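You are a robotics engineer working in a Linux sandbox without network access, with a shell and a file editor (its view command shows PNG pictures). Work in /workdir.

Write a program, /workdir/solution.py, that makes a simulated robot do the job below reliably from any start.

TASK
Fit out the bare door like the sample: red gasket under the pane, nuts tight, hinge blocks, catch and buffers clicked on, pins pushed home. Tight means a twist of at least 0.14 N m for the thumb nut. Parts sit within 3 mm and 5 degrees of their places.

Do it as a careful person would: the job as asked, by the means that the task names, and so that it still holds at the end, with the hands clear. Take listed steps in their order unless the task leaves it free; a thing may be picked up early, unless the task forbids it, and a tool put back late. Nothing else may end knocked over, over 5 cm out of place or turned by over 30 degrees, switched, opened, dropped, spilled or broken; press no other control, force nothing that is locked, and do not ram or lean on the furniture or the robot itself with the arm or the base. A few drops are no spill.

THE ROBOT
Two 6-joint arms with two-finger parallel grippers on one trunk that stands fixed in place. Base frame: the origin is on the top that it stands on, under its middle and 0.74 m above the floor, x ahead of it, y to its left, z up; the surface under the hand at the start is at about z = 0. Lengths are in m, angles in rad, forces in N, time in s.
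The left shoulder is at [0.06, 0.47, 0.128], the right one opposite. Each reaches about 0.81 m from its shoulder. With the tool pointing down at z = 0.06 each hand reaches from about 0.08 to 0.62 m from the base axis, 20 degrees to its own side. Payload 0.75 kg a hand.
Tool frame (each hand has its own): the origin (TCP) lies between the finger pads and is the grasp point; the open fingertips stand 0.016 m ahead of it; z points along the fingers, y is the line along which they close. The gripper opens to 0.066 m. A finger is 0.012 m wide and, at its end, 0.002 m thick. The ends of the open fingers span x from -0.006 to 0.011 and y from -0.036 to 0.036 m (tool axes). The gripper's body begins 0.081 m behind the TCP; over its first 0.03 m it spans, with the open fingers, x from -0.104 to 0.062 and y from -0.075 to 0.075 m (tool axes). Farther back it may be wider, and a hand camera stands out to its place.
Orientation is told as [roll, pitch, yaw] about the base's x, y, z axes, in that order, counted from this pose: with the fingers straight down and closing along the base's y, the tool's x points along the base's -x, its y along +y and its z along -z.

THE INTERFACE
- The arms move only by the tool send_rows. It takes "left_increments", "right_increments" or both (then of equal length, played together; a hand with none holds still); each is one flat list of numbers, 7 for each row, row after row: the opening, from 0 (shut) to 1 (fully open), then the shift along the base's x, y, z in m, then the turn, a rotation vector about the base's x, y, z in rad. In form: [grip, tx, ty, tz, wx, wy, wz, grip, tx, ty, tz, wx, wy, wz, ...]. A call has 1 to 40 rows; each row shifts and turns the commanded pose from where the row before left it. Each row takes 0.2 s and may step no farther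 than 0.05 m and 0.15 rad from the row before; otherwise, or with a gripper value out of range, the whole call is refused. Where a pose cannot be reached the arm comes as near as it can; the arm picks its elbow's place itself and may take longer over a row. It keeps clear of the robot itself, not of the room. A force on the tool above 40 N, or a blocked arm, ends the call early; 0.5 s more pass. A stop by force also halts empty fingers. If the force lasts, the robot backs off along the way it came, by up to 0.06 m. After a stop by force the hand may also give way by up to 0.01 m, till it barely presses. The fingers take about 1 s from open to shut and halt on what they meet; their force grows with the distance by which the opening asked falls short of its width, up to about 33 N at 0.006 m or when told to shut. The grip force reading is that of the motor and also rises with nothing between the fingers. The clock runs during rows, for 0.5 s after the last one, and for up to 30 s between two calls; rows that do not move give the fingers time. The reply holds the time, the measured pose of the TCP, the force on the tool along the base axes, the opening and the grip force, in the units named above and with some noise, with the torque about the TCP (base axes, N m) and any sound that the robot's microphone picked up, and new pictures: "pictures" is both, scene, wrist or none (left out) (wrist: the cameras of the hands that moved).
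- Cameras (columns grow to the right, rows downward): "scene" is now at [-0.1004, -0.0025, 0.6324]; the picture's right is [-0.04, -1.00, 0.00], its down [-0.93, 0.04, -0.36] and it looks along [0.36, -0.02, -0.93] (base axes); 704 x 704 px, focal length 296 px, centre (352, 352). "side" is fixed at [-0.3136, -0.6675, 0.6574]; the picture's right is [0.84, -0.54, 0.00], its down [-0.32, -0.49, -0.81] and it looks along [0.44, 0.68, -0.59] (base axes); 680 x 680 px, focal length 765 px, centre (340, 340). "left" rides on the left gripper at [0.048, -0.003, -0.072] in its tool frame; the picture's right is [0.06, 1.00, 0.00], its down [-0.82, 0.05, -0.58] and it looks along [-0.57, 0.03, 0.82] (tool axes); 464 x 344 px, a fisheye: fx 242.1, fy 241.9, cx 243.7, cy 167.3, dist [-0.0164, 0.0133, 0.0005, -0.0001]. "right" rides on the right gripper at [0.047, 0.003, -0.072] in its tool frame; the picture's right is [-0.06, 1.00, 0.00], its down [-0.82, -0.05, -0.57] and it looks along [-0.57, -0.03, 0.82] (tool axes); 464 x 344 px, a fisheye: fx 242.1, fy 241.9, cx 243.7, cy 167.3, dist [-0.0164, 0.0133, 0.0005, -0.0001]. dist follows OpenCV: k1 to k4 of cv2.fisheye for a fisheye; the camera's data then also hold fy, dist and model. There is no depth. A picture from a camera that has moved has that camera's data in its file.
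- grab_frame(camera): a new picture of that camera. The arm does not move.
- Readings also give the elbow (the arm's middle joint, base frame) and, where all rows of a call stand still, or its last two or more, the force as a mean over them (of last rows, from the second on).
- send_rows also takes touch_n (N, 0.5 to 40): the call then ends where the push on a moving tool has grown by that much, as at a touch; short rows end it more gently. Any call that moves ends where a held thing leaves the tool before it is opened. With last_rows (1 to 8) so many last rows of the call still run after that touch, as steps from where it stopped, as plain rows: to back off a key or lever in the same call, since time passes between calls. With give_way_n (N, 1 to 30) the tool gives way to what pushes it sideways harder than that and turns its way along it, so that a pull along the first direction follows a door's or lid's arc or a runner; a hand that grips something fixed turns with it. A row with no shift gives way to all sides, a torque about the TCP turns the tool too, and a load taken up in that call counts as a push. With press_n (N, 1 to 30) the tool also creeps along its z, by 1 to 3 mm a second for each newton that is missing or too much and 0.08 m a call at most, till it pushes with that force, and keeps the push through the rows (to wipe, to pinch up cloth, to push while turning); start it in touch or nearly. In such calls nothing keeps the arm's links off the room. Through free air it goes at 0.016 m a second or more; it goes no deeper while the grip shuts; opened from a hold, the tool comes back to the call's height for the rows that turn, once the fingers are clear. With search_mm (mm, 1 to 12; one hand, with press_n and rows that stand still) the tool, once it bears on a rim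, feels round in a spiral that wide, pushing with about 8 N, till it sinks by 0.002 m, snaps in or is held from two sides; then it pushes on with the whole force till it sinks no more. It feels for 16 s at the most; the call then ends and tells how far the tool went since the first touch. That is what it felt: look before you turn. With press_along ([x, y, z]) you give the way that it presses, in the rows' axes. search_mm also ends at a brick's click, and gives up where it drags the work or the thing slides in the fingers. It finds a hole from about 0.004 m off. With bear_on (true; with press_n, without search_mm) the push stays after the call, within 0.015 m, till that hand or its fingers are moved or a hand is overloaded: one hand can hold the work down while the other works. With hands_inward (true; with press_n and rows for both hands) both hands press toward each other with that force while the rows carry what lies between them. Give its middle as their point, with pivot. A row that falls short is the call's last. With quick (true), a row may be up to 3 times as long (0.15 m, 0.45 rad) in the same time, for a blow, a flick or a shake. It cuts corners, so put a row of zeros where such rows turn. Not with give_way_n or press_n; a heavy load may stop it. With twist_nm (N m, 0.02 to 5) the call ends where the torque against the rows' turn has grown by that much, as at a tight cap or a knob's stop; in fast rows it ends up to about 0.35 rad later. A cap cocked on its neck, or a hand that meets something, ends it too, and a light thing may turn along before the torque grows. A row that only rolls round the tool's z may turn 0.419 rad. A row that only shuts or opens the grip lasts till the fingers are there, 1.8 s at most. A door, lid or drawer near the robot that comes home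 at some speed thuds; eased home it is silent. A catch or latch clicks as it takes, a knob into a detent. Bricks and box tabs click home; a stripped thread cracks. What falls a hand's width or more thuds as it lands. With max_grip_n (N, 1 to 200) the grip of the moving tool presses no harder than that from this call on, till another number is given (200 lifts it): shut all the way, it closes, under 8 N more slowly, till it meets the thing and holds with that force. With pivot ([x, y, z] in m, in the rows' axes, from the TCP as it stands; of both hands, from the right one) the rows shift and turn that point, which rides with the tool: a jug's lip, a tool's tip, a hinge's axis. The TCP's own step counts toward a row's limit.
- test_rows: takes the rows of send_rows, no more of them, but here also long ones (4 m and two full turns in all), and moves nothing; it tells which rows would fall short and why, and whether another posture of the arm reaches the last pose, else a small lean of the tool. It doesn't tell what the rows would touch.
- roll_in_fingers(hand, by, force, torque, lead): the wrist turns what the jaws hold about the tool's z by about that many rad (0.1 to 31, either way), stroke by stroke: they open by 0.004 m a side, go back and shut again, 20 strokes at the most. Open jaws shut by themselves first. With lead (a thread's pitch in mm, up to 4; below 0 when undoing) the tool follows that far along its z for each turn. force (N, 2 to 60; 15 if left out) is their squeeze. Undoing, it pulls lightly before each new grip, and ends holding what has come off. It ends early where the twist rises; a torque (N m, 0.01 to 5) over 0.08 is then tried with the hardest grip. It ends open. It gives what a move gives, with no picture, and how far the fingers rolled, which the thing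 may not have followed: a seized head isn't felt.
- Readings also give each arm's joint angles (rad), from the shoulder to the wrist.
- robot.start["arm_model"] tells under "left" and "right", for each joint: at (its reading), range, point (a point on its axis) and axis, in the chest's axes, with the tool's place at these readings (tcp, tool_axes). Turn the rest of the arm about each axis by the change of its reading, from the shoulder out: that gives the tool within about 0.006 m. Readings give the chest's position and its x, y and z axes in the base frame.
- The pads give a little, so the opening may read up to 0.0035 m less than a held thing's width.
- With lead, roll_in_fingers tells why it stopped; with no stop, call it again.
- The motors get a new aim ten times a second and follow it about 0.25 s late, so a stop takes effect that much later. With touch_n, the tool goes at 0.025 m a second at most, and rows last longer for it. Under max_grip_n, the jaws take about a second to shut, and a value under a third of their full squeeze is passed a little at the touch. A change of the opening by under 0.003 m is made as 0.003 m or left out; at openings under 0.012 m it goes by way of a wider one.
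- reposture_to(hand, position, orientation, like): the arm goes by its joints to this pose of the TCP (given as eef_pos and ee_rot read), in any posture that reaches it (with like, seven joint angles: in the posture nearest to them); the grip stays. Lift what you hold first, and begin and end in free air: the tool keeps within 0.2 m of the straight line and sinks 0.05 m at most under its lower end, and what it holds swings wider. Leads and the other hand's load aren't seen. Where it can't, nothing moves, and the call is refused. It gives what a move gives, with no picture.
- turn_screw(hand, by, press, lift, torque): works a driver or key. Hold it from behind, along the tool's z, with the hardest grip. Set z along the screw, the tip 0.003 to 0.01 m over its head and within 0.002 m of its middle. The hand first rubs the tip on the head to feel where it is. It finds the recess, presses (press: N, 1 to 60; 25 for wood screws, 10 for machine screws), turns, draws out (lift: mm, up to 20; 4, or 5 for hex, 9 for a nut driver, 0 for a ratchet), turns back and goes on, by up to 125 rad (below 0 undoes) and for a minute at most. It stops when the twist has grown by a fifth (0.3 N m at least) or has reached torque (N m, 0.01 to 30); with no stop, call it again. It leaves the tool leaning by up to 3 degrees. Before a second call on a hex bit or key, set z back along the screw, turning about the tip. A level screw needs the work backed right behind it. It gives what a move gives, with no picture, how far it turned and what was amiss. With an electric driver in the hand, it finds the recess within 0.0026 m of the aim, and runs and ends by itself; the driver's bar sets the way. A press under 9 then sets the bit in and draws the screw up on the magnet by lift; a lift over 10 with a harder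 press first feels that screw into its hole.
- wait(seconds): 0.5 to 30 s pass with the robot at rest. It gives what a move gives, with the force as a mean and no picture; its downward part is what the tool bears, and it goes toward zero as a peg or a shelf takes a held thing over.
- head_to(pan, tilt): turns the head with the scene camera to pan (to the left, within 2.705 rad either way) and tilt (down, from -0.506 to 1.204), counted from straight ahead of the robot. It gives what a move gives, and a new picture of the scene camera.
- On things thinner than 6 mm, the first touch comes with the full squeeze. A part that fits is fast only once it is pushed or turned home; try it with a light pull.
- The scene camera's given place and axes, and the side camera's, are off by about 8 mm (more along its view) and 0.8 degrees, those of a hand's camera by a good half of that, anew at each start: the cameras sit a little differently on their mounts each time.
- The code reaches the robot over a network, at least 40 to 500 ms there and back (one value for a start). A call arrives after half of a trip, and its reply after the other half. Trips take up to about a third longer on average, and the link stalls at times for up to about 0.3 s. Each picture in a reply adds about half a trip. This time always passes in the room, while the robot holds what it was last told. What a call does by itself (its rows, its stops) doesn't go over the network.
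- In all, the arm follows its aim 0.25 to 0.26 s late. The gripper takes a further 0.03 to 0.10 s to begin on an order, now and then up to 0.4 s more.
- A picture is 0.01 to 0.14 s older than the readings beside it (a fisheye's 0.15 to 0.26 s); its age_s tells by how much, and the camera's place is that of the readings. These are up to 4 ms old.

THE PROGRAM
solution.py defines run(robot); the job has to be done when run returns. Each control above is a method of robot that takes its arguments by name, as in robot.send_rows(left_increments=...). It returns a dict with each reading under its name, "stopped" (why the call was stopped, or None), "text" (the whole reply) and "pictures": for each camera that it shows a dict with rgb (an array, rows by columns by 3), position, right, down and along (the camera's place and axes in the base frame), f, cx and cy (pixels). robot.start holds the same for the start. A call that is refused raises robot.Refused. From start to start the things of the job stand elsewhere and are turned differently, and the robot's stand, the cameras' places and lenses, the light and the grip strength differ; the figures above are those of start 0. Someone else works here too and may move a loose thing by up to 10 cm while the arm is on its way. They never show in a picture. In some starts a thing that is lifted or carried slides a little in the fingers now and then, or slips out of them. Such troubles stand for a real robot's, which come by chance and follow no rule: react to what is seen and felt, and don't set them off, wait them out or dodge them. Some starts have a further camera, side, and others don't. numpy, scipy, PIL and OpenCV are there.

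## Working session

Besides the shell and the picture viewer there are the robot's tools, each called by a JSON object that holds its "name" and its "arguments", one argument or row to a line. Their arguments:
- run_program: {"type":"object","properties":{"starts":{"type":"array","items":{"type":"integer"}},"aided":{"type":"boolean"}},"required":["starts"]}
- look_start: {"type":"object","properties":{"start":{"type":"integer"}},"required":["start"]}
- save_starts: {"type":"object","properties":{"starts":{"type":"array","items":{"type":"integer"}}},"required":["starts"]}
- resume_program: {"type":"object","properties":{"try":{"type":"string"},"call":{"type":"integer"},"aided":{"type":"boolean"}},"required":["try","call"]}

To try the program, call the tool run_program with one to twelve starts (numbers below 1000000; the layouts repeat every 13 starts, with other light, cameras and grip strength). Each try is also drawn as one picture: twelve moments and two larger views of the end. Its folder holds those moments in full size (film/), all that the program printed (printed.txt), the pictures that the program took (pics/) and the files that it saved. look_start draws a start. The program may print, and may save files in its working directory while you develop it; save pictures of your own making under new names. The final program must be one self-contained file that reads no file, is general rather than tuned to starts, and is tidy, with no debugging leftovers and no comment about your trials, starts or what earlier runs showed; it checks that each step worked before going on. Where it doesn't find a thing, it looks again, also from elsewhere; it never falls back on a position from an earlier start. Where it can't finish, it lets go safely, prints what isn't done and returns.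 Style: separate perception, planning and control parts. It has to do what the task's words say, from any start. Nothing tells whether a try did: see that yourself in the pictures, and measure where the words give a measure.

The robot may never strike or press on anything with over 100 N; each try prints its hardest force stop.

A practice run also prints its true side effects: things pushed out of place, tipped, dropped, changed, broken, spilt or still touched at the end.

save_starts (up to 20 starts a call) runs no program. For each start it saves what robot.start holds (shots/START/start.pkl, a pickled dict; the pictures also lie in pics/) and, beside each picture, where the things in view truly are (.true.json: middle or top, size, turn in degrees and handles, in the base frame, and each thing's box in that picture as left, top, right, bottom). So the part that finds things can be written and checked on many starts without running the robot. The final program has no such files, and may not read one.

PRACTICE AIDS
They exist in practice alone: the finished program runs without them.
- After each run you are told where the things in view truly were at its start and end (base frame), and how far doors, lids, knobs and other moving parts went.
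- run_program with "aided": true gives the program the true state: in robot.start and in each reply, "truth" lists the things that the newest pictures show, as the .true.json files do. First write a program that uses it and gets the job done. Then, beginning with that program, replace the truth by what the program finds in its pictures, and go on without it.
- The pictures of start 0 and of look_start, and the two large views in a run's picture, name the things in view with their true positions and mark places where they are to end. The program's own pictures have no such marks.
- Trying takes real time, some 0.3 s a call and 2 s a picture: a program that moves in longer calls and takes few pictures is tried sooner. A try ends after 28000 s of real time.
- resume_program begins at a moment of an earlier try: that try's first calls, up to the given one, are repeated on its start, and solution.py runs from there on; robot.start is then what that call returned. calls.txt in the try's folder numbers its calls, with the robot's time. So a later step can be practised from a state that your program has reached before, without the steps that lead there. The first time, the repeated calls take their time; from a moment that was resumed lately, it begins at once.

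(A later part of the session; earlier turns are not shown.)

```bash
cd /workdir; for s in 0 1; do echo == $s; cut -c1-230 runs/009_start$s/notes.txt; done
```

```text
== 0
[3 4s] scene door 0.7729567 [190.0 -28.0] -96.00000000000001
[4 9s]   search door 0.73 [ 12.0   2.0   0.0   0.0   0.0   0.0]
[4 9s]   door ok sur 0 share 0.96 55/55 45/54 81/82 124/124 16/16 15/16 41/46 46/46 [ 0.1  1.3 -3.1 -3.0 -5.2  4.4]
[6 13s]   door ok sur 5 share 0.96 69/69 98/104 75/83 16/16 16/16 46/46 46/46 [ 1.4 -9.6  0.5  2.4 -1.8  1.1]
[8 17s]   door ok sur 2 share 1.00 41/41 39/39 45/45 77/78 16/16 16/16 46/46 46/46 [ 0.1  1.1  2.5  0.7  0.4  0.2]
[10 26s]   door ok sur 1 share 1.00 53/53 55/55 39/39 16/16 17/17 11/11 [-0.6  0.4  0.7 -1.6  1.4  0.6]
[12 29s]   door ok sur 2 share 0.99 39/39 46/47 14/14 16/16 46/46 30/31 [ 0.2  0.0 -0.2  0.2  0.9  0.1]
[14 32s]   door ok sur 1 share 0.99 43/43 34/34 96/97 41/42 16/16 16/16 46/46 46/46 [-0.3 -0.2  0.8 -1.7 -0.4  0.1]
[16 41s]   search door 0.82 [ 12.0   8.0   0.0   0.0   0.0 -69.8]
[16 41s]   door ok sur 1 share 0.99 67/67 48/48 77/82 71/71 16/16 16/16 46/46 46/46 [-0.2  0.6 -2.6 -3.0 -1.8 20.9]
[18 45s]   door ok sur 5 share 0.93 68/69 29/29 100/104 42/63 16/16 16/16 46/46 46/46 [-5.0 -5.7  0.9 -4.5  6.7  3.8]
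[20 49s]   door ok sur 1 share 1.00 30/30 30/30 59/59 115/116 16/16 16/16 46/46 46/46 [-0.5  0.3  1.4 -2.3  0.5 -1.6]
[22 57s]   door ok sur 1 share 1.00 66/66 38/37 38/39 16/16 17/17 15/15 [ 0.1  0.1  0.5  3.8 -1.5 -1.5]
[24 61s]   door ok sur 1 share 0.99 57/57 67/69 16/16 16/16 46/46 46/46 [ 0.1 -0.3  0.2  2.4 -1.0  1.0]
[26 64s]   door ok sur 0 share 0.99 11/12 51/51 96/96 74/76 10/11 16/16 46/46 37/37 [ 0.2 -0.1 -0.2 -0.9 -0.0 -0.1]
[27 68s] stand [ 356.0 -166.0  160.0] [('gasket', [0.309, 0.233]), ('pane', [0.383, 0.273]), ('glazing bar', [0.017, 0.295]), ('glazing bar', [0.137, 0.237]), ('thumb nut', [-0.017, -0.115]), ('thumb nut', [0.048, -0.26]), ('thumb
[27 68s] TAKE left gasket [ 308.5  232.8   16.0]
[29 74s]   locate gasket wood sur 1 share 1.00 64/64 61/61 30/30 [ 0.2 -1.1 -0.0  0.0  0.0 -3.8]
[30 74s]   grasp turn 0 lean 0.0 crowd 0.01 1
[31 76s]   locate gasket wood sur 1 share 1.00 64/64 60/60 30/30 [-0.3  0.7  0.0  0.0  0.0  2.0]
[34 80s]   gripped w 45.2 miss [-0.2 -0.2  0.6 -0.2  4.5 -3.8] F [ 2.1 -1.1  0.5]
[35 82s]   held sur 2 share 0.98 58/59 55/57 30/30 [-1.2  0.2  0.1 -2.7  7.5  2.0] w 45.2
[36 82s] PLACE left gasket at (0, 0) mm on the door
[38 87s]   door ok sur 0 share 0.99 14/15 39/39 57/57 [ 0.3 -0.2 -0.3  1.0 -0.5 -0.9]
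[38 87s]   held sur 0 share 1.00 58/58 56/56 30/30 [-0.3  0.0  0.5  1.5 -1.4  1.1] w 45.2
[39 89s]   door ok sur 2 share 0.99 64/64 34/34 50/51 [ 0.3  0.4  0.6 -1.5 -0.7 -0.9]
[39 89s]   held sur 1 share 1.00 58/58 54/54 30/30 [-0.6 -0.1 -0.4 -0.6 -1.6 -0.4] w 45.2
[41 92s]   enter [ 0.0  0.0] at [ 0.1  0.4  1.4] tilt [ 0.9 -4.2 -1.3] F [-1.1  3.6  5.0]
[42 94s]   lower [ 0.0  0.2  1.2] F [-0.8  3.5 10.6]
[44 97s]   door ok sur 0 share 0.99 69/69 39/40 70/70 [ 0.4 -0.2 -0.1  0.5  0.3 -0.3]
[44 97s]   SEATED sur 0 share 0.98 62/62 60/60 27/30 [-0.8  0.5  0.2 -0.6 -2.9 -1.6]
[44 97s] TAKE left pane [ 383.2  272.5   16.0]
[46 101s]   locate pane wood sur 0 share 0.87 62/66 0/1 47/62 30/30 [ 0.2 -0.4  0.0  0.0  0.0 -2.7]
[47 101s]   grasp turn 0 lean 0.0 crowd 0.00 1
[48 103s]   locate pane wood sur 0 share 0.93 63/63 50/60 30/30 [ 0.1  0.2 -0.0  0.0  0.0  2.3]
[52 109s]   gripped w 51.0 miss [-0.1  0.5 -1.2 12.8  3.4  5.6] F [ 2.6 -2.1  0.3]
[53 110s]   held sur 1 share 0.95 53/53 41/48 30/30 [ 0.5  0.3  0.4 -2.7  3.6  3.9] w 51.0
[55 110s] PLACE left pane at (-30, 0) mm on the door
[57 117s]   door ok sur 1 share 0.97 42/42 47/47 12/15 9/9 [ 0.2  0.1 -0.1  0.3  2.4  2.2]
[57 117s]   held sur 0 share 0.98 52/52 46/48 30/30 [ 0.0  0.0 -0.1 -3.5 -2.7 -0.3] w 50.8
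[58 118s]   door ok sur 0 share 0.99 24/24 39/39 17/18 [-0.1  0.1 -0.0  0.2 -0.1  0.8]
[58 118s]   held sur 0 share 0.98 52/52 46/48 30/30 [-0.1 -0.0  0.1  2.9  0.7  0.5] w 50.8
[59 120s]   lower [ 0.5 -0.6 19.6] F [ 0.5 -1.2  2.3]
[60 121s]   lower [ 0.5 -0.8 19.3] F [ 0.9 -0.7 13.3]
[60 121s] Traceback (most recent call last):
  File "solution.py", line 1665, in run
    job.fit(seat)
    ~~~~~~~^^^^^^
  File "solution.py", line 1561, in fit
    skill(self.fetch(seat), seat)
          ~~~~~~~~~~^^^^^^
  File "solution.py", line 1554, in fetch
    part, arm = self.fitter.pass_on(arm, taker), taker
                ~~~~~~~~~~~~~~~~~~~^^^^^^^^^^^^
  File "solution.py", line 1425, in pass_on
    self.lower(arm, pose)
    ~~~~~~~~~~^^^^^^^^^^^
  File "solution.py", line 1381, in lower
    raise Trouble(f"the {arm.grasp.kind.name} sticks on its way down")
<run_path>.Trouble: the pane sticks on its way down

== 1
[3 10s] scene door 0.9920964 [ 180.0   86.0] -111.0
[4 16s]   search door 0.78 [ 24.0  -6.0   0.0   0.0   0.0 104.7]
[4 16s]   door ok sur 2 share 0.96 62/64 35/40 87/93 109/107 16/16 10/16 46/46 46/46 [ -2.0   4.9   5.2 -34.8 -12.5   0.3]
[6 20s]   door ok sur 2 share 1.00 69/69 97/97 93/93 16/16 16/16 46/46 46/46 [-0.4  0.7  0.1 -2.7  4.2  2.8]
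[8 24s]   door ok sur 1 share 1.00 47/47 61/61 37/37 67/68 16/16 16/16 46/46 46/46 [ 0.4  0.1 -0.2  0.9 -1.4 -0.3]
[10 33s]   door ok sur 2 share 1.00 53/53 82/82 39/39 16/16 25/25 11/11 [-0.9  0.7 -0.2 -1.3 -0.5  0.6]
[12 36s]   door ok sur 0 share 0.99 29/29 51/52 14/14 16/16 46/46 39/39 [ 0.0 -0.2 -0.3  0.1  0.6 -0.1]
[14 39s]   door ok sur 2 share 0.97 33/33 46/46 93/103 43/43 16/16 16/16 46/46 46/46 [ 0.7 -0.6 -0.3  1.5  0.5 -0.1]
[16 48s]   search door 0.78 [ 24.0  -6.0   0.0   0.0   0.0 -34.9]
[16 48s]   door ok sur 6 share 0.98 64/64 52/60 87/88 97/98 16/16 16/16 46/46 46/46 [  0.6  -1.7   7.3  16.8 -26.9 -10.6]
[18 52s]   door ok sur 3 share 0.98 56/61 46/46 97/101 48/48 16/16 16/16 46/46 46/46 [-4.5 -1.7  0.4 -0.8  9.0  1.8]
[20 56s]   door ok sur 2 share 0.98 24/27 17/17 70/70 124/124 12/16 16/16 46/46 46/46 [ 0.1 -0.7 -1.9 -1.7 -1.8 -2.1]
[22 65s]   door ok sur 5 share 1.00 51/51 45/46 66/66 16/16 19/19 21/21 [-0.5 -0.6 -0.4  7.0 -0.5  1.0]
[24 68s]   door ok sur 2 share 0.99 67/69 68/68 14/14 16/16 16/16 46/46 46/46 [-0.6 -0.4 -0.4  0.8  0.6  2.5]
[26 71s]   door ok sur 5 share 0.98 9/9 45/46 95/98 124/124 7/8 16/16 46/46 35/38 [ 0.0 -0.3 -1.5  0.9 -0.3 -0.5]
[27 75s] stand [ 354.0 -106.0  212.0] [('gasket', [0.233, 0.345]), ('pane', [0.314, 0.343]), ('glazing bar', [0.011, 0.281]), ('glazing bar', [0.126, 0.332]), ('thumb nut', [0.049, -0.076]), ('thumb nut', [0.041, -0.204]), ('thumb
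[27 75s] TAKE left gasket [ 233.0  345.3   16.0]
[29 82s]   locate gasket wood sur 1 share 1.01 65/65 9/7 66/66 30/30 [ 0.4 -0.9  0.0  0.0  0.0  3.0]
[30 82s]   grasp turn 180 lean 0.0 crowd 0.04 1
[31 84s]   locate gasket wood sur 0 share 1.00 63/63 65/65 30/30 [-0.2 -0.8  0.0  0.0  0.0 -1.2]
[34 89s]   gripped w 45.4 miss [ 0.4 -1.1  1.1 -6.7  0.5 -2.3] F [-0.2 -1.5  2.6]
[35 91s]   held NONE  w 45.3
[35 91s]   held NONE  w 45.3
[36 91s] PLACE left gasket at (0, 0) mm on the door
[38 96s]   door ok sur 1 share 0.72 22/65 47/48 43/43 [-0.2  0.0  0.0 -2.0  0.6  0.9]
[38 96s]   held NONE  w 45.3
[38 96s]   held NONE  w 45.3
[39 98s]   door ok sur 0 share 1.00 68/68 43/43 38/38 [-0.3  0.1 -0.1 -0.2  0.0  0.2]
[39 98s]   held NONE  w 45.3
[39 98s]   held NONE  w 45.3
[41 101s]   enter [ 0.0  0.0] at [-0.0  0.9  3.8] tilt [-2.6 -1.5 -3.2] F [  0.0   2.6  13.6]
[42 102s]   lower [-0.4  0.5  3.7] F [-2.3  7.2 22.8]
[44 107s]   door ok sur 0 share 1.01 69/69 57/57 58/57 [ 0.2 -0.0  0.3  0.4  0.8 -1.1]
[44 107s]   SEATED NONE 
[44 107s] TAKE left pane [ 314.5  342.7   16.0]
[46 110s]   locate pane wood sur 0 share 0.94 63/63 64/64 21/30 [-0.1  0.5 -0.0  0.0  0.0  0.2]
[47 110s]   grasp turn 180 lean 0.0 crowd 0.04 1
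[48 112s]   locate pane wood sur 1 share 0.90 64/64 2/1 66/66 13/30 [-0.0 -0.8  0.0  0.0  0.0  0.2]
[52 118s]   gripped w 50.8 miss [-0.2  0.1 -2.7  2.6  9.8 -3.1] F [ 3.1  0.1 -0.7]
[53 120s]   held sur 1 share 0.89 53/54 55/54 15/30 [-0.8 -0.2  0.2  2.1 -6.5 -0.3] w 50.8
[54 120s] PLACE left pane at (0, 0) mm on the door
[56 126s]   door ok sur 0 share 0.98 67/69 49/50 46/46 [-0.2  0.1  0.3 -0.1  1.2  1.6]
[56 126s]   held sur 0 share 0.76 53/54 28/55 25/30 [-0.3 -0.0 -0.4  1.6  2.5 -0.7] w 50.8
[57 127s]   door ok sur 0 share 1.00 69/69 44/44 44/44 [-0.3 -0.1 -0.3 -0.2 -0.3  0.6]
[57 127s]   held sur 0 share 0.78 52/53 28/55 27/30 [-0.1  0.0 -0.1  1.2 -1.3  0.3] w 50.8
[59 131s]   enter [ 0.0  0.0] at [ 0.1  0.2 -0.2] tilt [-2.5  0.4  0.0] F [-1.3  0.1  3.6]
[60 132s]   lower [-0.7  0.2 -2.3] F [-0.4 -2.0  3.6]
[62 135s]   door ok sur 0 share 0.99 69/69 62/63 62/62 [ 0.0 -0.1  0.2 -0.5  0.8 -1.8]
[62 135s]   SEATED sur 4 share 0.90 66/66 20/14 44/66 29/30 [  1.0   0.1  -3.5  -1.5 -10.8  -5.4]
[62 135s] TAKE left glazing bar [  11.4  281.3    0.0]
[64 139s]   locate glazing bar mat sur 1 share 1.00 148/148 28/28 148/148 28/28 [ 0.1  0.4  0.0  0.0  0.0 -1.5]
[65 139s]   grasp turn 180 lean 0.0 crowd 0.00 1
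[66 141s]   locate glazing bar mat sur 7 share 1.00 148/148 28/28 148/148 28/28 [-0.5  0.3  0.0  0.0  0.0 -3.7]
[69 146s]   gripped w 18.9 miss [ 1.3 -1.7  0.0 -5.7 -0.0  4.7] F [ 1.9  2.5  9.6]
[70 148s]   held sur 1 share 0.96 117/117 28/28 99/111 28/28 [-0.6 -0.3  0.3 -0.4 16.6 -0.6] w 18.7
[71 148s] PLACE left glazing bar at (0, 31) mm on the door
[73 153s]   door ok sur 0 share 0.99 35/35 42/43 54/54 [ 0.3  0.2 -0.1  0.0 -1.2  1.3]
[73 153s]   held sur 0 share 1.00 117/116 28/28 110/111 28/28 [-0.0  0.1  0.6 -1.3 -5.4  1.3] w 18.7
[74 155s]   door ok sur 0 share 1.00 34/34 38/38 46/46 [-0.1  0.1 -0.1 -0.3  0.2  1.3]
[74 155s]   held sur 0 share 0.98 116/115 28/28 103/111 28/28 [ 0.1 -0.0  0.1 -1.2 -4.8 -0.5] w 18.7
[76 158s]   enter [ 0.0  0.0] at [ 0.4 -0.1 11.2] tilt [-7.1 -9.2 -7.4] F [-0.8 -0.3  1.7]
[77 160s]   lower [ 0.3 -0.2  5.3] F [ 1.3 -1.5  1.3]
[78 161s]   lower [ 0.2 -0.2 -0.8] F [-0.6 -1.8  4.6]
[80 165s]   door ok sur 0 share 0.98 43/43 47/49 54/55 [ 0.0  0.0 -0.0 -0.5  0.5 -0.7]
[80 165s]   SEATED sur 2 share 1.00 148/148 28/28 148/148 28/28 [ 0.3 -0.1 -1.8 32.1  4.3 -4.6]
[80 165s] TAKE left glazing bar [ 126.2  331.9    0.0]
[82 169s]   locate glazing bar mat sur 2 share 0.87 138/148 0/28 140/148 28/28 [-1.7  3.2  0.0  0.0  0.0  0.3]
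[85 169s]   grasp turn 180 lean 0.3 crowd 0.00 1
[86 172s]   locate glazing bar mat sur 0 share 0.87 139/148 0/28 140/148 28/28 [-0.4 -0.4  0.0  0.0  0.0 -0.4]
[89 176s]   gripped w 18.7 miss [ 0.6 -1.1  1.2 -1.6 -1.0  7.4] F [ 0.2  1.3  3.5]
[90 178s]   held sur 9 share 0.44 102/112 0/28 23/117 0/28 [ -0.1   0.3  -1.5  -1.8  51.6 -14.8] w 19.1
[90 178s]   held sur 14 share 0.93 116/114 28/28 91/106 21/28 [ -2.8  -0.1  -0.6  12.2 416.8  22.7] w 19.1
[91 178s] PLACE left glazing bar at (0, -31) mm on the door
[93 184s]   door ok sur 1 share 1.00 37/37 61/61 42/42 [-0.7 -0.5 -0.1 -1.5 -0.7  0.5]
[93 184s]   held sur 17 share 0.44 104/115 0/28 20/113 0/28 [ -0.3   0.0  -1.6  -0.2  78.4 -15.1] w 19.1
[93 184s]   held sur 13 share 0.99 113/117 27/28 108/105 28/28 [ -3.3  -0.3  -1.3   7.0 396.9  16.8] w 19.1
[94 185s]   door ok sur 1 share 1.00 35/35 53/53 37/37 [-0.1  0.0  0.0  0.5 -1.4  1.3]
[94 185s]   held sur 92 share 0.99 112/116 26/28 112/110 28/28 [ -2.2  -0.3  -0.8  -4.9 187.8   2.6] w 18.7
[94 185s]   held sur 3 share 1.00 115/117 28/28 113/111 28/28 [ -2.0  -0.3  -1.1  -1.7 204.8   2.5] w 18.7
[97 190s]   enter [ 0.0  0.0] at [-1.0  0.3 12.7] tilt [-7.0 -5.4 -1.0] F [ 0.8  4.9  1.1]
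[98 192s]   lower [ 0.2 -0.0  5.7] F [ 0.5 -1.6  2.1]
[99 193s]   lower [-0.4  0.3 -0.5] F [-0.5 -3.8  6.4]
[101 196s]   door ok sur 1 share 0.98 42/42 4/4 66/67 71/73 [-0.1 -0.1 -0.2 -1.1 -1.9 -1.6]
[101 196s]   SEATED sur 1 share 1.00 148/148 28/28 148/148 28/28 [  0.7   0.6  -0.8  11.1 -16.5  -6.0]
[102 204s] TAKE right thumb nut [  28.6 -304.8    0.0]
[117 218s]   locate thumb nut mat sur 0 share 1.00 8/8 7/7 10/10 8/8 7/7 8/8 10/10 8/8 [ 0.2  0.4  0.0  0.0  0.0  0.0]
[118 218s]   grasp turn 150 lean 0.0 crowd 0.00 1
[119 220s]   locate thumb nut mat sur 0 share 1.00 8/8 9/9 8/8 8/8 9/9 8/8 8/8 8/8 [-0.4  0.0  0.0  0.0  0.0  0.0]
[122 224s]   gripped w 18.4 miss [-0.6  0.8  1.1  2.9  2.8 -1.2] F [ 0.8 -0.3  1.1]
[123 226s]   held sur 0 share 1.00 5/4 7/8 4/4 7/7 8/8 7/7 [ 0.2 -0.2 -0.3  2.9 -0.9  0.0] w 18.4
[124 226s] PLACE right thumb nut at (36, 31) mm on the door
[126 233s]   door ok sur 3 share 0.99 33/34 49/49 56/56 [ 0.6  1.3  0.1  0.1  2.6  0.2]
[126 233s]   held sur 1 share 0.47 4/4 4/8 4/3 0/6 0/8 5/7 [-0.3 -0.1 -0.7 -0.6  0.8  0.0] w 18.4
[126 233s]   held sur 1 share 0.43 4/4 4/8 4/4 0/6 0/8 4/7 [ 0.7 -0.1 -2.7  0.2  8.3  0.0] w 18.4
[127 235s]   door ok sur 1 share 0.98 34/35 42/43 43/43 [-0.0  0.2 -0.2 -0.6  0.8  0.7]
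[127 235s]   held sur 1 share 0.67 2/4 4/8 4/3 3/6 4/8 7/7 [-0.3 -0.1 -0.7 -2.6  1.4  0.0] w 18.4
[128 236s]    aimed [-1.0  1.1 15.7] q6 -2.60 F [-0.1 -0.5  1.7] Tz 0.070 w 18.4
[129 238s]    dip [-0.1 -0.8 10.8] q6 -2.61 F [ 1.2 -1.1  4.1] Tz 0.010 w 18.4
[131 240s]    press [ 0.0 -0.2  8.1] q6 -2.61 F [ 1.2  0.4  1.8] Tz 0.030 w 18.4
[133 242s]    sign 1 [ 0.5  0.1  6.6] q6 -2.22 F [-0.3  0.1  0.7] Tz 0.070 w 18.4
[134 243s]    turn [ 0.1  0.2  4.7] q6 -1.46 F [ 0.9  0.3  3.9] Tz 0.050 w 18.4
[135 244s]    turn [ 0.1  0.3  4.6] q6 -0.71 F [ 2.4  4.1  9.7] Tz 0.060 w 18.4
[136 245s]    turn [ 0.1  0.5  4.3] q6 0.05 F [-1.1 -3.6  1.0] Tz 0.100 w 18.4
[140 251s]    regrip [ 3.0  0.6 -1.4] q6 -2.84 F [-1.6 -6.4  0.9] Tz -0.090 w 17.7
[141 252s]   > send_rows STOP:stopped in row 2 (right hand): the torque grew by the amount asked; the commanded pose is now the measured one stopped in row 2 (right hand): the torque grew by the amount asked; the commanded pose is
[141 252s]    turn [ 2.9  0.4 -1.5] q6 -2.73 F [ 0.6  0.6  1.2] Tz -0.350 w 17.5
[144 255s]    tighten [ 2.9  0.4 -1.5] q6 -2.73 F [ 0.1  0.8  0.2] Tz 0.160 w 17.5
[146 257s]    tighten [ 2.8  0.3 -1.5] q6 -2.71 F [ 0.3 -0.1 -0.8] Tz 0.170 w 17.5
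[148 259s]    tighten [ 2.8  0.3 -1.5] q6 -2.70 F [ 0.0  0.1 -1.0] Tz 0.380 w 17.5
[151 264s]   door ok sur 1 share 0.99 43/44 47/48 65/65 [-0.5  1.2 -0.5  0.3 -0.4  4.2]
[151 264s]   SEATED sur 1 share 0.74 8/9 5/8 8/8 8/8 9/9 8/8 3/8 0/8 [ 1.3  0.5  0.5  6.9  2.7 -0.0]
[151 264s] TAKE right thumb nut [  47.5 -161.5    0.0]
[153 268s]   locate thumb nut mat sur 0 share 1.00 8/8 9/9 8/8 8/8 8/8 9/9 8/8 8/8 [-0.1  0.0  0.0  0.0  0.0  0.0]
[154 268s]   grasp turn 120 lean 0.0 crowd 0.00 1
[155 271s]   locate thumb nut mat sur 0 share 1.00 8/8 9/9 8/8 8/8 8/8 7/7 8/8 10/10 [-0.6  0.2  0.0  0.0  0.0 -0.0]
[158 275s]   gripped w 18.7 miss [ 1.7 -0.2  0.7  3.5  0.4 -5.2] F [ 0.6 -0.4  2.7]
[159 277s]   held sur 1 share 1.00 5/5 8/8 4/4 7/7 8/8 7/7 [ 0.6 -0.1  0.0 -0.6 -7.5  0.0] w 18.7
[160 277s] PLACE right thumb nut at (36, -31) mm on the door
[162 282s]   door ok sur 2 share 1.00 16/16 49/49 80/80 [-0.0 -0.8 -0.2 -3.4 -1.0 -1.2]
[162 282s]   held sur 0 share 0.71 6/5 8/8 4/4 1/6 3/8 5/7 [-0.1 -0.2 -0.6  0.1  4.4 -0.0] w 18.7
[163 284s]   door ok sur 0 share 1.00 8/8 48/48 78/78 [ 0.1 -0.1  0.1 -0.3  0.2  0.0]
[163 284s]   held sur 0 share 0.70 4/4 8/8 4/4 5/6 0/8 5/7 [ 0.1  0.0 -0.4  0.2  3.5 -0.0] w 18.7
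[164 285s]    aimed [ 0.4 -0.8 17.0] q6 -2.49 F [ 0.6  8.6 -0.3] Tz -0.040 w 18.7
[165 286s]    dip [ 0.4  0.7  6.9] q6 -2.48 F [-0.1 -1.0  0.7] Tz 0.060 w 18.7
[167 289s]    press [ 0.1 -0.0  2.8] q6 -2.48 F [ 1.0 -0.5  3.0] Tz 0.060 w 18.7
[169 290s]    sign 1 [-0.1 -0.2  2.8] q6 -2.09 F [ 0.0  0.2  1.9] Tz 0.070 w 18.7
[170 291s]    turn [-0.7 -0.8  2.7] q6 -1.37 F [-0.3 -2.2  0.4] Tz 0.110 w 18.7
[171 292s]    turn [-1.4 -0.5  2.6] q6 -0.66 F [ 0.4  1.6  5.9] Tz 0.060 w 18.7
[172 294s]    turn [-2.0  0.1  2.3] q6 0.05 F [ 1.4  1.2  5.8] Tz 0.080 w 18.7
[176 300s]    regrip [ 1.5  1.6  0.3] q6 -2.83 F [-1.0 -6.8  0.5] Tz -0.090 w 18.4
[177 301s]    turn [ 0.9 -0.6  0.1] q6 -1.88 F [-1.4 -4.8  4.6] Tz 0.070 w 18.4
[178 302s]    turn [-1.4 -1.7 -0.3] q6 -0.91 F [ 0.2  0.1  3.9] Tz 0.100 w 18.4
[179 304s]    turn [-3.5 -0.3 -0.3] q6 0.04 F [ 0.2  3.2  4.5] Tz 0.040 w 18.4
[183 310s]    regrip [-0.5  1.5 -2.6] q6 -2.85 F [-0.4 -4.2  0.4] Tz 0.000 w 17.8
[184 311s]   > send_rows STOP:stopped in row 2 (right hand): the torque grew by the amount asked; the commanded pose is now the measured one stopped in row 2 (right hand): the torque grew by the amount asked; the commanded pose is
[184 311s]    turn [-0.6  1.5 -2.5] q6 -2.73 F [-0.4  0.7 -2.1] Tz -0.220 w 17.7
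[187 313s]    tighten [-0.6  1.5 -2.5] q6 -2.73 F [-0.4 -2.5 -1.1] Tz 0.070 w 17.7
[189 316s]    tighten [-0.6  1.5 -2.5] q6 -2.72 F [ 0.0 -3.0 -2.0] Tz 0.180 w 17.7
[191 318s]    tighten [-0.6  1.6 -2.6] q6 -2.69 F [-0.2  5.9  3.6] Tz 0.180 w 17.8
[193 320s]    tighten [-0.6  1.5 -2.5] q6 -2.68 F [-0.1 -3.8 -2.9] Tz 0.270 w 17.8
[195 322s]    tighten [-0.6  1.5 -2.5] q6 -2.65 F [-0.1 -3.3 -1.9] Tz 0.240 w 17.8
[197 324s]    tighten [-0.6  1.4 -2.5] q6 -2.64 F [ 0.1 -3.5 -1.2] Tz 0.280 w 17.8
[199 326s]    tighten [-0.5  1.5 -2.5] q6 -2.61 F [ 1.3  3.9  4.8] Tz 0.200 w 17.8
[201 329s]    tighten [-0.6  1.5 -2.5] q6 -2.59 F [-0.2 -2.2  0.1] Tz 0.280 w 17.8
[204 334s]   door ok sur 0 share 1.00 19/19 58/58 75/75 [ 0.8  1.0 -0.0 -0.0 -0.6  5.6]
[204 334s]   SEATED sur 0 share 0.91 9/9 8/8 8/8 8/8 9/9 8/8 8/8 2/8 [ 1.2  0.3  0.0  7.1  2.1 -0.0]
```

```bash
cd /workdir; for s in 2; do echo == $s; grep -v "door ok" runs/009_start$s/notes.txt | cut -c1-200 ; done; cat runs/009_start1/printed.txt | tail
```

```text
== 2
[3 4s] scene door 0.96544325 [ 162.0   26.0] -69.0
[4 10s]   search door 0.72 [ 0.0 -8.0  0.0  0.0  0.0  0.0]
[16 41s]   search door 0.69 [ 16.0  26.0   0.0   0.0   0.0   0.0]
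[27 67s] stand [ 364.0 -164.0  158.0] [('gasket', [0.18, 0.271]), ('pane', [0.263, 0.26]), ('glazing bar', [0.099, 0.254]), ('glazing bar', [0.011, 0.162]), ('thumb nut', [0.008, -0.248]), ('thumb nut
[27 67s] TAKE left gasket [ 180.2  270.9   16.0]
[29 75s]   locate gasket wood sur 0 share 1.00 63/63 65/65 30/30 [ 0.2  0.4  0.0  0.0  0.0 -5.1]
[30 75s]   grasp turn 180 lean 0.0 crowd 0.04 1
[31 77s]   locate gasket wood sur 0 share 1.00 62/62 63/63 30/30 [-0.5 -1.0  0.0  0.0  0.0 -0.9]
[34 81s]   gripped w 45.4 miss [ 0.5 -1.1  1.3 -4.9 -9.6  3.0] F [-0.3 -0.5  0.8]
[35 82s]   held sur 1 share 1.00 59/59 59/59 30/30 [ 0.3 -0.5  0.4  2.4 -8.8  3.5] w 45.4
[36 82s] PLACE left gasket at (0, 0) mm on the door
[38 87s]   held NONE  w 45.1
[38 87s]   held NONE  w 45.1
[39 89s]   held NONE  w 45.1
[39 89s]   held NONE  w 45.1
[41 92s]   enter [ 0.0  0.0] at [ 0.1  1.4  3.6] tilt [-1.6 -1.7  0.8] F [-0.3  2.4  9.8]
[42 93s]   lower [ 0.0  1.5  3.6] F [-2.1  4.4 17.3]
[44 97s]   SEATED NONE 
[44 97s] TAKE left pane [ 263.2  260.4   16.0]
[46 100s]   locate pane wood sur 0 share 0.94 63/63 65/65 21/30 [-0.1  0.3  0.0  0.0  0.0 -2.2]
[47 100s]   grasp turn 180 lean 0.0 crowd 0.04 1
[48 102s]   locate pane wood sur 0 share 0.90 61/61 63/63 14/30 [-0.2 -0.6  0.0  0.0  0.0 -3.0]
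[51 106s]   gripped w 51.0 miss [ 0.9 -0.5 -0.0 -3.4  8.2 -3.2] F [ 1.0 -0.6  3.9]
[52 108s]   held sur 3 share 0.91 51/50 52/51 16/30 [-1.3 -0.6  0.2  4.9 -5.1 -2.5] w 51.0
[53 108s] PLACE left pane at (0, 0) mm on the door
[55 112s]   held sur 1 share 0.84 32/51 53/53 27/30 [-0.1 -0.1 -0.6 -6.4  2.1  1.6] w 51.0
[56 114s]   held sur 0 share 0.83 32/52 53/53 27/30 [-0.2 -0.0 -0.1 -6.5 -2.5  0.2] w 51.0
[59 118s]   enter [ 0.0  0.0] at [-0.6 -0.2  0.5] tilt [ 7.2  2.1 -1.0] F [-0.6 -3.0  1.4]
[60 119s]   lower [-0.5  0.2 -1.7] F [-1.3  4.5 -0.1]
[62 123s]   SEATED sur 6 share 0.81 33/64 5/3 65/66 29/30 [ 0.9 -0.3 -4.7 10.6  3.8 -4.3]
[62 123s] TAKE left glazing bar [  10.9  161.5    0.0]
[64 126s]   locate glazing bar mat sur 0 share 1.00 146/146 148/148 28/28 [ 0.1  0.1  0.0  0.0  0.0 -3.0]
[65 126s]   grasp turn 180 lean 0.0 crowd 0.00 1
[66 128s]   locate glazing bar mat sur 4 share 0.98 147/147 0/5 148/148 28/28 [-0.3 -1.7  0.0  0.0  0.0 -1.8]
[70 133s]   gripped w 19.0 miss [  1.2  -0.3  -1.7   4.0  -2.2 -10.0] F [  0.4   5.2  14.9]
[71 135s]   held sur 4 share 0.74 105/112 57/107 21/28 [-0.1 -0.7 -0.4 -1.9 28.2 -5.1] w 19.0
[72 135s] PLACE left glazing bar at (0, 31) mm on the door
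[74 140s]   held sur 2 share 0.90 89/113 110/111 28/28 [ -0.4   0.1   0.7  -0.5 -21.2  -2.3] w 19.0
[75 141s]   held sur 0 share 0.92 91/113 111/110 28/28 [-0.0 -0.0  0.3  2.4 -9.3  0.4] w 19.0
[77 144s]   enter [ 0.0  0.0] at [-0.5 -0.4 12.2] tilt [-2.6 -3.4 -1.4] F [-0.8 -0.9  2.0]
[78 145s]   lower [-0.5 -0.6  4.8] F [ 1.2 -1.1  2.6]
[79 146s]   lower [-0.5 -0.4 -0.9] F [ 0.0 -1.0  3.1]
[81 150s]   SEATED sur 2 share 1.00 148/148 28/28 148/148 27/28 [ 0.7 -0.2 -2.0 28.7 11.7 -1.2]
[81 150s] TAKE left glazing bar [  98.7  254.2    0.0]
[83 153s]   locate glazing bar mat sur 1 share 1.00 145/145 0/1 148/148 28/28 [-0.0 -0.4  0.0  0.0  0.0  1.4]
[84 153s]   grasp turn 180 lean 0.0 crowd 0.00 1
[85 155s]   locate glazing bar mat sur 7 share 0.88 147/147 3/5 132/148 8/28 [-0.5 -1.5  0.0  0.0  0.0 -2.0]
[88 159s]   gripped w 19.0 miss [-1.4 -0.1  0.4  4.6  0.6 -0.5] F [ 0.0  2.0  7.1]
[89 161s]   held sur 3 share 0.66 89/110 77/112 0/28 [ -0.1  -0.5  -0.5   1.6  14.7 -20.3] w 19.0
[90 161s] PLACE left glazing bar at (0, -31) mm on the door
[92 166s]   held sur 0 share 1.00 110/110 112/111 28/28 [-0.2 -0.0  0.0  1.4 -9.0 -2.3] w 19.0
[93 167s]   held sur 0 share 1.01 112/110 111/111 28/28 [ 0.0 -0.0  0.1  0.2 -8.4  1.6] w 19.0
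[95 170s]   enter [ 0.0  0.0] at [  0.4   0.5  10.6] tilt [-1.5 -7.9  3.1] F [ 1.3  0.6  1.4]
[96 171s]   lower [ 0.2  0.3  4.2] F [ 0.6 -1.0  1.0]
[97 172s]   lower [-0.3  0.1 -0.7] F [ 1.1 -2.5  9.3]
[99 176s]   SEATED sur 2 share 1.00 147/148 28/27 148/148 28/28 [ 0.2 -0.1 -1.8 11.3 19.2 11.2]
[100 182s] TAKE right thumb nut [  -8.4 -294.7    0.0]
[102 188s]   locate thumb nut mat sur 0 share 1.00 9/9 8/8 8/8 8/8 9/9 8/8 8/8 8/8 [-0.2  0.2  0.0  0.0  0.0  0.0]
[103 188s]   grasp turn 0 lean 0.0 crowd 0.00 1
[104 190s]   locate thumb nut mat sur 0 share 1.00 9/9 8/8 8/8 8/8 9/9 8/8 8/8 8/8 [-0.3  0.2  0.0  0.0  0.0 -0.0]
[108 195s]   gripped w 19.0 miss [ 0.4  0.2 -1.9 -5.9 -5.5 -3.4] F [-0.9  1.7 -1.5]
[109 196s]   held sur 0 share 0.85 5/5 8/8 4/4 5/5 10/10 1/7 [ 0.3 -0.1  0.2 -1.9 -2.6 -0.0] w 19.0
[110 196s] PLACE right thumb nut at (36, 31) mm on the door
[112 203s]   held sur 0 share 0.64 3/5 8/8 3/4 6/5 4/10 1/7 [ 0.0  0.1 -0.4  4.5 -5.4 -0.0] w 19.0
[113 205s]   held NONE  w 19.0
[113 205s]   held sur 4 share 0.49 3/5 6/8 4/4 0/4 0/10 5/6 [  -0.4    0.1    3.8    0.8 -207.8    0.0] w 19.0
[114 206s]    aimed [ 0.8 -0.4 16.0] q6 -0.21 F [ 2.3  7.4 -0.7] Tz 0.050 w 18.9
[115 207s]    dip [ 0.1 -0.1  8.0] q6 -0.21 F [ 0.4  0.8  2.8] Tz -0.040 w 18.9
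[117 210s]    press [ 0.1  0.0  3.7] q6 -0.21 F [-0.4  1.0  2.1] Tz -0.030 w 18.9
[119 211s]    sign 1 [ 0.1  0.1  3.7] q6 0.17 F [ 1.4  2.0  2.7] Tz 0.100 w 18.9
[120 212s]    turn [ 0.0  0.1  3.5] q6 0.65 F [-0.3  1.1  1.0] Tz 0.090 w 18.9
[121 213s]    turn [-0.1  0.0  3.5] q6 1.14 F [-0.1  1.2  0.9] Tz 0.080 w 18.9
[122 214s]    turn [-0.2  0.1  3.3] q6 1.62 F [-0.5  0.1  0.0] Tz 0.050 w 18.9
[125 218s]    regrip [-2.2 -1.2  2.6] q6 -1.27 F [-0.1  0.7  2.2] Tz -0.090 w 18.5
[126 219s]    turn [-3.6  0.4  2.4] q6 -0.32 F [-2.3 -5.2  0.8] Tz 0.070 w 18.5
[127 220s]    turn [-2.8  2.2  2.6] q6 0.66 F [-2.2 -5.9 -0.5] Tz 0.060 w 18.5
[128 222s]    turn [-2.1  2.6  2.4] q6 1.63 F [-3.7 -4.3 -1.1] Tz 0.070 w 18.5
[131 226s]    regrip [-4.6 -0.9  1.2] q6 -1.26 F [-0.5 -2.8  0.4] Tz -0.070 w 19.0
[132 228s]    turn [-6.0  0.7  1.4] q6 -0.31 F [-1.4 -4.5  1.5] Tz 0.080 w 18.7
[133 229s]    turn [-5.4  2.4  1.4] q6 0.66 F [-4.3 -7.6 -0.5] Tz 0.040 w 18.9
[134 230s]    turn [-3.8  2.7  1.0] q6 1.63 F [-2.0 -2.5  0.0] Tz 0.060 w 19.0
[137 235s]    regrip [-6.3 -1.3  2.1] q6 -1.26 F [-2.0 -3.9  2.2] Tz -0.050 w 19.0
[138 236s]    turn [-8.0  0.7  2.8] q6 -0.31 F [-3.9 -8.8  2.0] Tz 0.090 w 18.4
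[139 238s]    turn [-6.4  2.7  1.8] q6 0.66 F [-3.7 -7.6  0.1] Tz 0.090 w 19.0
[140 239s]    turn [-4.7  3.0  1.7] q6 1.62 F [-3.5 -3.1 -0.2] Tz 0.080 w 19.4
[143 243s]    regrip [-7.0 -0.7  2.0] q6 -1.26 F [-0.7 -2.2  1.2] Tz -0.040 w 19.7
[144 245s]    turn [-8.1  0.4  2.7] q6 -0.31 F [-2.3 -5.0  1.2] Tz 0.070 w 18.5
[145 246s]    turn [-7.3  2.0  2.9] q6 0.65 F [-3.0 -7.8  0.2] Tz 0.080 w 19.4
[146 247s]    turn [-5.8  2.2  2.4] q6 1.63 F [-3.0 -3.5 -0.2] Tz 0.020 w 19.6
[149 252s]    regrip [-7.6 -0.0  2.5] q6 -1.26 F [-1.2 -0.7  2.3] Tz 0.000 w 20.1
[150 253s]    turn [-8.1  0.7  2.7] q6 -0.31 F [-3.2 -8.2  0.8] Tz 0.060 w 19.0
[151 255s]    turn [-7.8  1.9  2.9] q6 0.66 F [-2.7 -6.6  0.7] Tz 0.050 w 20.1
[152 256s]    turn [-6.8  2.5  2.6] q6 1.62 F [-2.9 -6.1  0.0] Tz 0.050 w 20.1
[155 260s]    regrip [-8.5 -0.6  3.2] q6 -1.27 F [-0.6 -2.9  4.0] Tz -0.020 w 19.9
[156 262s]    turn [-9.2  0.6  3.5] q6 -0.32 F [-3.0 -6.5  0.7] Tz 0.050 w 18.5
[157 263s]    turn [-8.9  2.8  5.4] q6 0.65 F [-3.8 -7.7  2.3] Tz 0.060 w 19.6
[158 264s]    turn [-6.3  3.3  6.0] q6 1.63 F [-3.6 -4.9  1.2] Tz 0.090 w 19.6
[161 269s]    regrip [-9.6 -1.7  3.9] q6 -1.26 F [ 2.1  5.5  3.4] Tz -0.040 w 20.1
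[162 270s]    turn [-11.1   0.6   5.6] q6 -0.31 F [-3.9 -8.6  0.8] Tz 0.080 w 18.4
[163 272s]    turn [-9.9  3.6  6.1] q6 0.66 F [-3.2 -2.9  3.9] Tz 0.070 w 19.6
[164 273s]   > send_rows STOP:stopped in row 3 (right hand): the held thing left the tool; the commanded pose is now the measured one stopped in row 3 (right hand): the held thing left the tool; the c
[164 273s]    turn [-6.4  6.9 10.6] q6 1.63 F [ 0.7  1.7  2.8] Tz -0.020 w 0.0
[167 276s]    tighten [-6.3  7.0 10.8] q6 1.63 F [ 0.5  1.7  1.3] Tz 0.070 w 0.0
[169 278s]    tighten [-6.2  7.0 10.8] q6 1.66 F [ 2.0  3.5  1.3] Tz 0.070 w 0.0
[171 280s]    tighten [-6.1  7.0 10.8] q6 1.67 F [ 1.6  4.7  1.9] Tz 0.070 w 0.0
[173 282s]    tighten [-6.6  7.2 11.9] q6 1.70 F [-2.6 -7.6 -0.8] Tz 0.100 w 0.0
[175 284s]    tighten [-6.2  7.2 11.9] q6 1.72 F [-0.9 -2.5 -0.4] Tz 0.040 w 0.0
[177 286s]    tighten [-6.1  7.3 13.0] q6 1.74 F [-1.6 -4.8  0.4] Tz 0.050 w 0.0
[179 288s]    tighten [-6.5  6.9 13.3] q6 1.76 F [-2.0 -7.1 -0.4] Tz 0.020 w 0.0
[181 290s]    tighten [-5.8  6.5 13.1] q6 1.78 F [-0.5 -1.1  0.9] Tz 0.050 w 0.0
[184 295s]   SEATED sur 0 share 0.44 8/9 8/8 10/10 1/7 0/4 0/8 0/10 0/6 [-0.4 -0.2  0.2  4.3  9.0 -0.0]
[184 295s] TAKE right thumb nut [   8.4 -248.1    0.0]
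[186 299s]   locate thumb nut mat sur 0 share 1.00 8/8 8/8 9/9 8/8 8/8 8/8 8/8 9/9 [-0.4 -0.3  0.0  0.0  0.0  0.0]
[187 299s]   grasp turn 270 lean 0.0 crowd 0.00 1
[188 302s]   locate thumb nut mat sur 0 share 1.00 8/8 8/8 9/9 8/8 8/8 8/8 8/8 9/9 [ 0.4 -0.4  0.0  0.0  0.0  0.0]
[191 305s]   gripped w 18.5 miss [-0.0 -0.2  0.1 -4.4  0.5 -0.6] F [ 1.1 -2.0  3.9]
[192 307s]   held sur 0 share 0.97 4/4 8/8 4/4 6/5 10/10 5/7 [-0.1  0.3 -0.3  3.5 -0.1 -0.0] w 18.5
[193 307s] PLACE right thumb nut at (36, -31) mm on the door
[195 312s]   held sur 2 share 0.92 4/4 6/8 4/4 5/5 9/10 6/6 [-0.6 -0.2 -1.3  2.1  2.1  0.0] w 18.5
[196 314s]   held sur 1 share 0.55 2/5 1/8 0/4 3/4 8/10 7/7 [ -0.5  -0.1  -0.2   6.1 -15.1   0.0] w 18.5
[196 314s]   held sur 3 share 0.73 1/5 4/8 4/4 4/4 8/10 6/6 [   0.9    0.1    0.4    1.6 -195.1    0.0] w 18.5
[197 316s]    aimed [  0.2   0.3  15.1] q6 1.33 F [-0.5  0.5  0.5] Tz -0.040 w 18.5
[198 317s]    dip [-0.7 -0.3  7.1] q6 1.33 F [-0.9 -1.4  1.0] Tz -0.020 w 18.5
[200 320s]    press [-1.1 -0.1  5.8] q6 1.33 F [-1.9 -2.3  3.7] Tz -0.020 w 18.5
[202 320s]    sign 1 [-0.9 -0.1  5.7] q6 1.71 F [-1.4 -1.2  4.9] Tz 0.070 w 18.5
[203 321s]    turn [-1.0  0.0  5.9] q6 2.09 F [-2.6 -1.6  4.2] Tz 0.050 w 18.5
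[204 322s]    turn [-0.8  0.1  5.9] q6 2.47 F [-0.8 -2.0  1.4] Tz 0.020 w 18.5
[205 323s]    turn [-0.6 -0.1  6.0] q6 2.84 F [-1.1 -1.8  2.8] Tz 0.040 w 18.5
[208 327s]    regrip [-2.2 -0.5  3.9] q6 -0.04 F [-1.4  0.8  1.7] Tz -0.040 w 20.1
[209 329s]    turn [-2.0 -0.6  4.2] q6 0.91 F [-1.1 -0.7  1.9] Tz 0.090 w 19.2
[210 330s]    turn [-1.7 -0.6  4.2] q6 1.88 F [-0.2 -1.3  1.6] Tz 0.050 w 19.6
[211 331s]    turn [-1.6 -0.9  4.1] q6 2.85 F [-0.7 -0.2 -0.4] Tz 0.060 w 19.7
[214 336s]    regrip [-2.3 -3.5  3.3] q6 -0.04 F [-2.7 -3.0  2.1] Tz -0.060 w 19.6
[215 337s]    turn [-4.2 -1.8  3.6] q6 0.92 F [-2.5 -3.5  0.3] Tz 0.010 w 18.5
[216 338s]    turn [-3.7  0.4  4.2] q6 1.88 F [-2.3  0.1  0.0] Tz 0.090 w 19.0
[217 340s]    turn [-1.1 -0.1  4.1] q6 2.86 F [-0.2  0.2 -1.1] Tz 0.060 w 19.4
[220 344s]    regrip [-1.1 -2.3  3.1] q6 -0.03 F [-2.2 -1.4  2.1] Tz -0.050 w 19.9
[221 345s]    turn [-0.8 -2.4  3.4] q6 0.92 F [-2.7 -3.4  0.2] Tz 0.030 w 19.0
[222 346s]    turn [-0.4 -2.8  3.1] q6 1.89 F [-1.9 -4.2  0.3] Tz 0.030 w 19.7
[223 348s]    turn [-0.8 -3.4  2.9] q6 2.85 F [-2.2 -3.9  0.9] Tz 0.060 w 19.7
[226 352s]    regrip [-1.6 -4.6  2.5] q6 -0.03 F [-3.4 -4.3  0.0] Tz -0.050 w 19.6
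[227 354s]    turn [-3.1 -4.0  3.4] q6 0.92 F [-2.9 -3.6  0.1] Tz 0.030 w 18.5
[228 355s]    turn [-2.6 -1.9  3.6] q6 1.89 F [-2.8 -3.5 -0.1] Tz 0.060 w 19.4
[229 356s]    turn [-0.3 -1.3  3.2] q6 2.86 F [-2.2 -1.5 -0.1] Tz 0.000 w 19.4
[232 360s]    regrip [-1.1 -5.1  2.4] q6 -0.03 F [-2.1 -3.9  3.0] Tz -0.080 w 19.7
[233 362s]    turn [-2.2 -4.1  3.2] q6 0.92 F [-2.3 -5.4  0.7] Tz 0.000 w 18.9
[234 363s]    turn [-1.8 -2.8  3.6] q6 1.88 F [-0.8 -1.1 -0.1] Tz 0.110 w 19.6
[235 364s]    turn [-0.5 -2.0  3.3] q6 2.86 F [-0.2 -0.1  1.1] Tz 0.040 w 19.6
[238 368s]    regrip [-0.9 -4.3  2.1] q6 -0.03 F [-2.2 -0.9 -0.6] Tz -0.090 w 19.7
[239 370s]    turn [-1.5 -3.9  2.7] q6 0.92 F [-2.7 -4.0 -0.5] Tz 0.010 w 19.0
[240 371s]    turn [-1.4 -2.7  3.2] q6 1.89 F [-2.6 -1.9  0.1] Tz 0.020 w 19.6
[241 372s]    turn [-0.3 -2.8  3.1] q6 2.84 F [-1.7 -1.6 -0.4] Tz 0.060 w 19.6
[244 377s]    regrip [-0.8 -5.1  2.5] q6 -0.04 F [-2.4 -3.1 -0.4] Tz -0.080 w 19.7
[245 378s]    turn [-2.4 -5.1  3.2] q6 0.91 F [-3.7 -4.6  0.7] Tz 0.060 w 18.9
[246 379s]    turn [-2.2 -3.3  4.1] q6 1.89 F [-3.6 -2.7  0.8] Tz 0.050 w 19.7
[247 380s]    turn [ 0.3 -2.6  3.7] q6 2.84 F [ 0.0  1.0  1.3] Tz 0.000 w 19.4
[250 385s]    regrip [-0.1 -5.7  2.7] q6 -0.04 F [-1.4 -2.3  3.2] Tz -0.060 w 19.7
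[251 386s]    turn [ 0.0 -5.5  2.9] q6 0.91 F [-2.7 -5.7 -0.1] Tz 0.040 w 19.6
[252 387s]    turn [ 0.3 -5.3  3.0] q6 1.89 F [-1.4 -4.6  0.4] Tz -0.010 w 20.4
[253 388s]    turn [ 0.5 -5.6  3.1] q6 2.85 F [-2.1 -3.5 -0.2] Tz -0.010 w 20.1
[256 393s]    regrip [-0.2 -7.7  2.8] q6 -0.04 F [-1.7 -3.3  1.9] Tz -0.040 w 19.0
[259 398s]   SEATED sur 0 share 0.77 8/8 8/8 9/9 8/8 5/8 0/9 5/8 8/8 [-0.1  0.1 -0.1 -0.9  0.0 -0.0]
```

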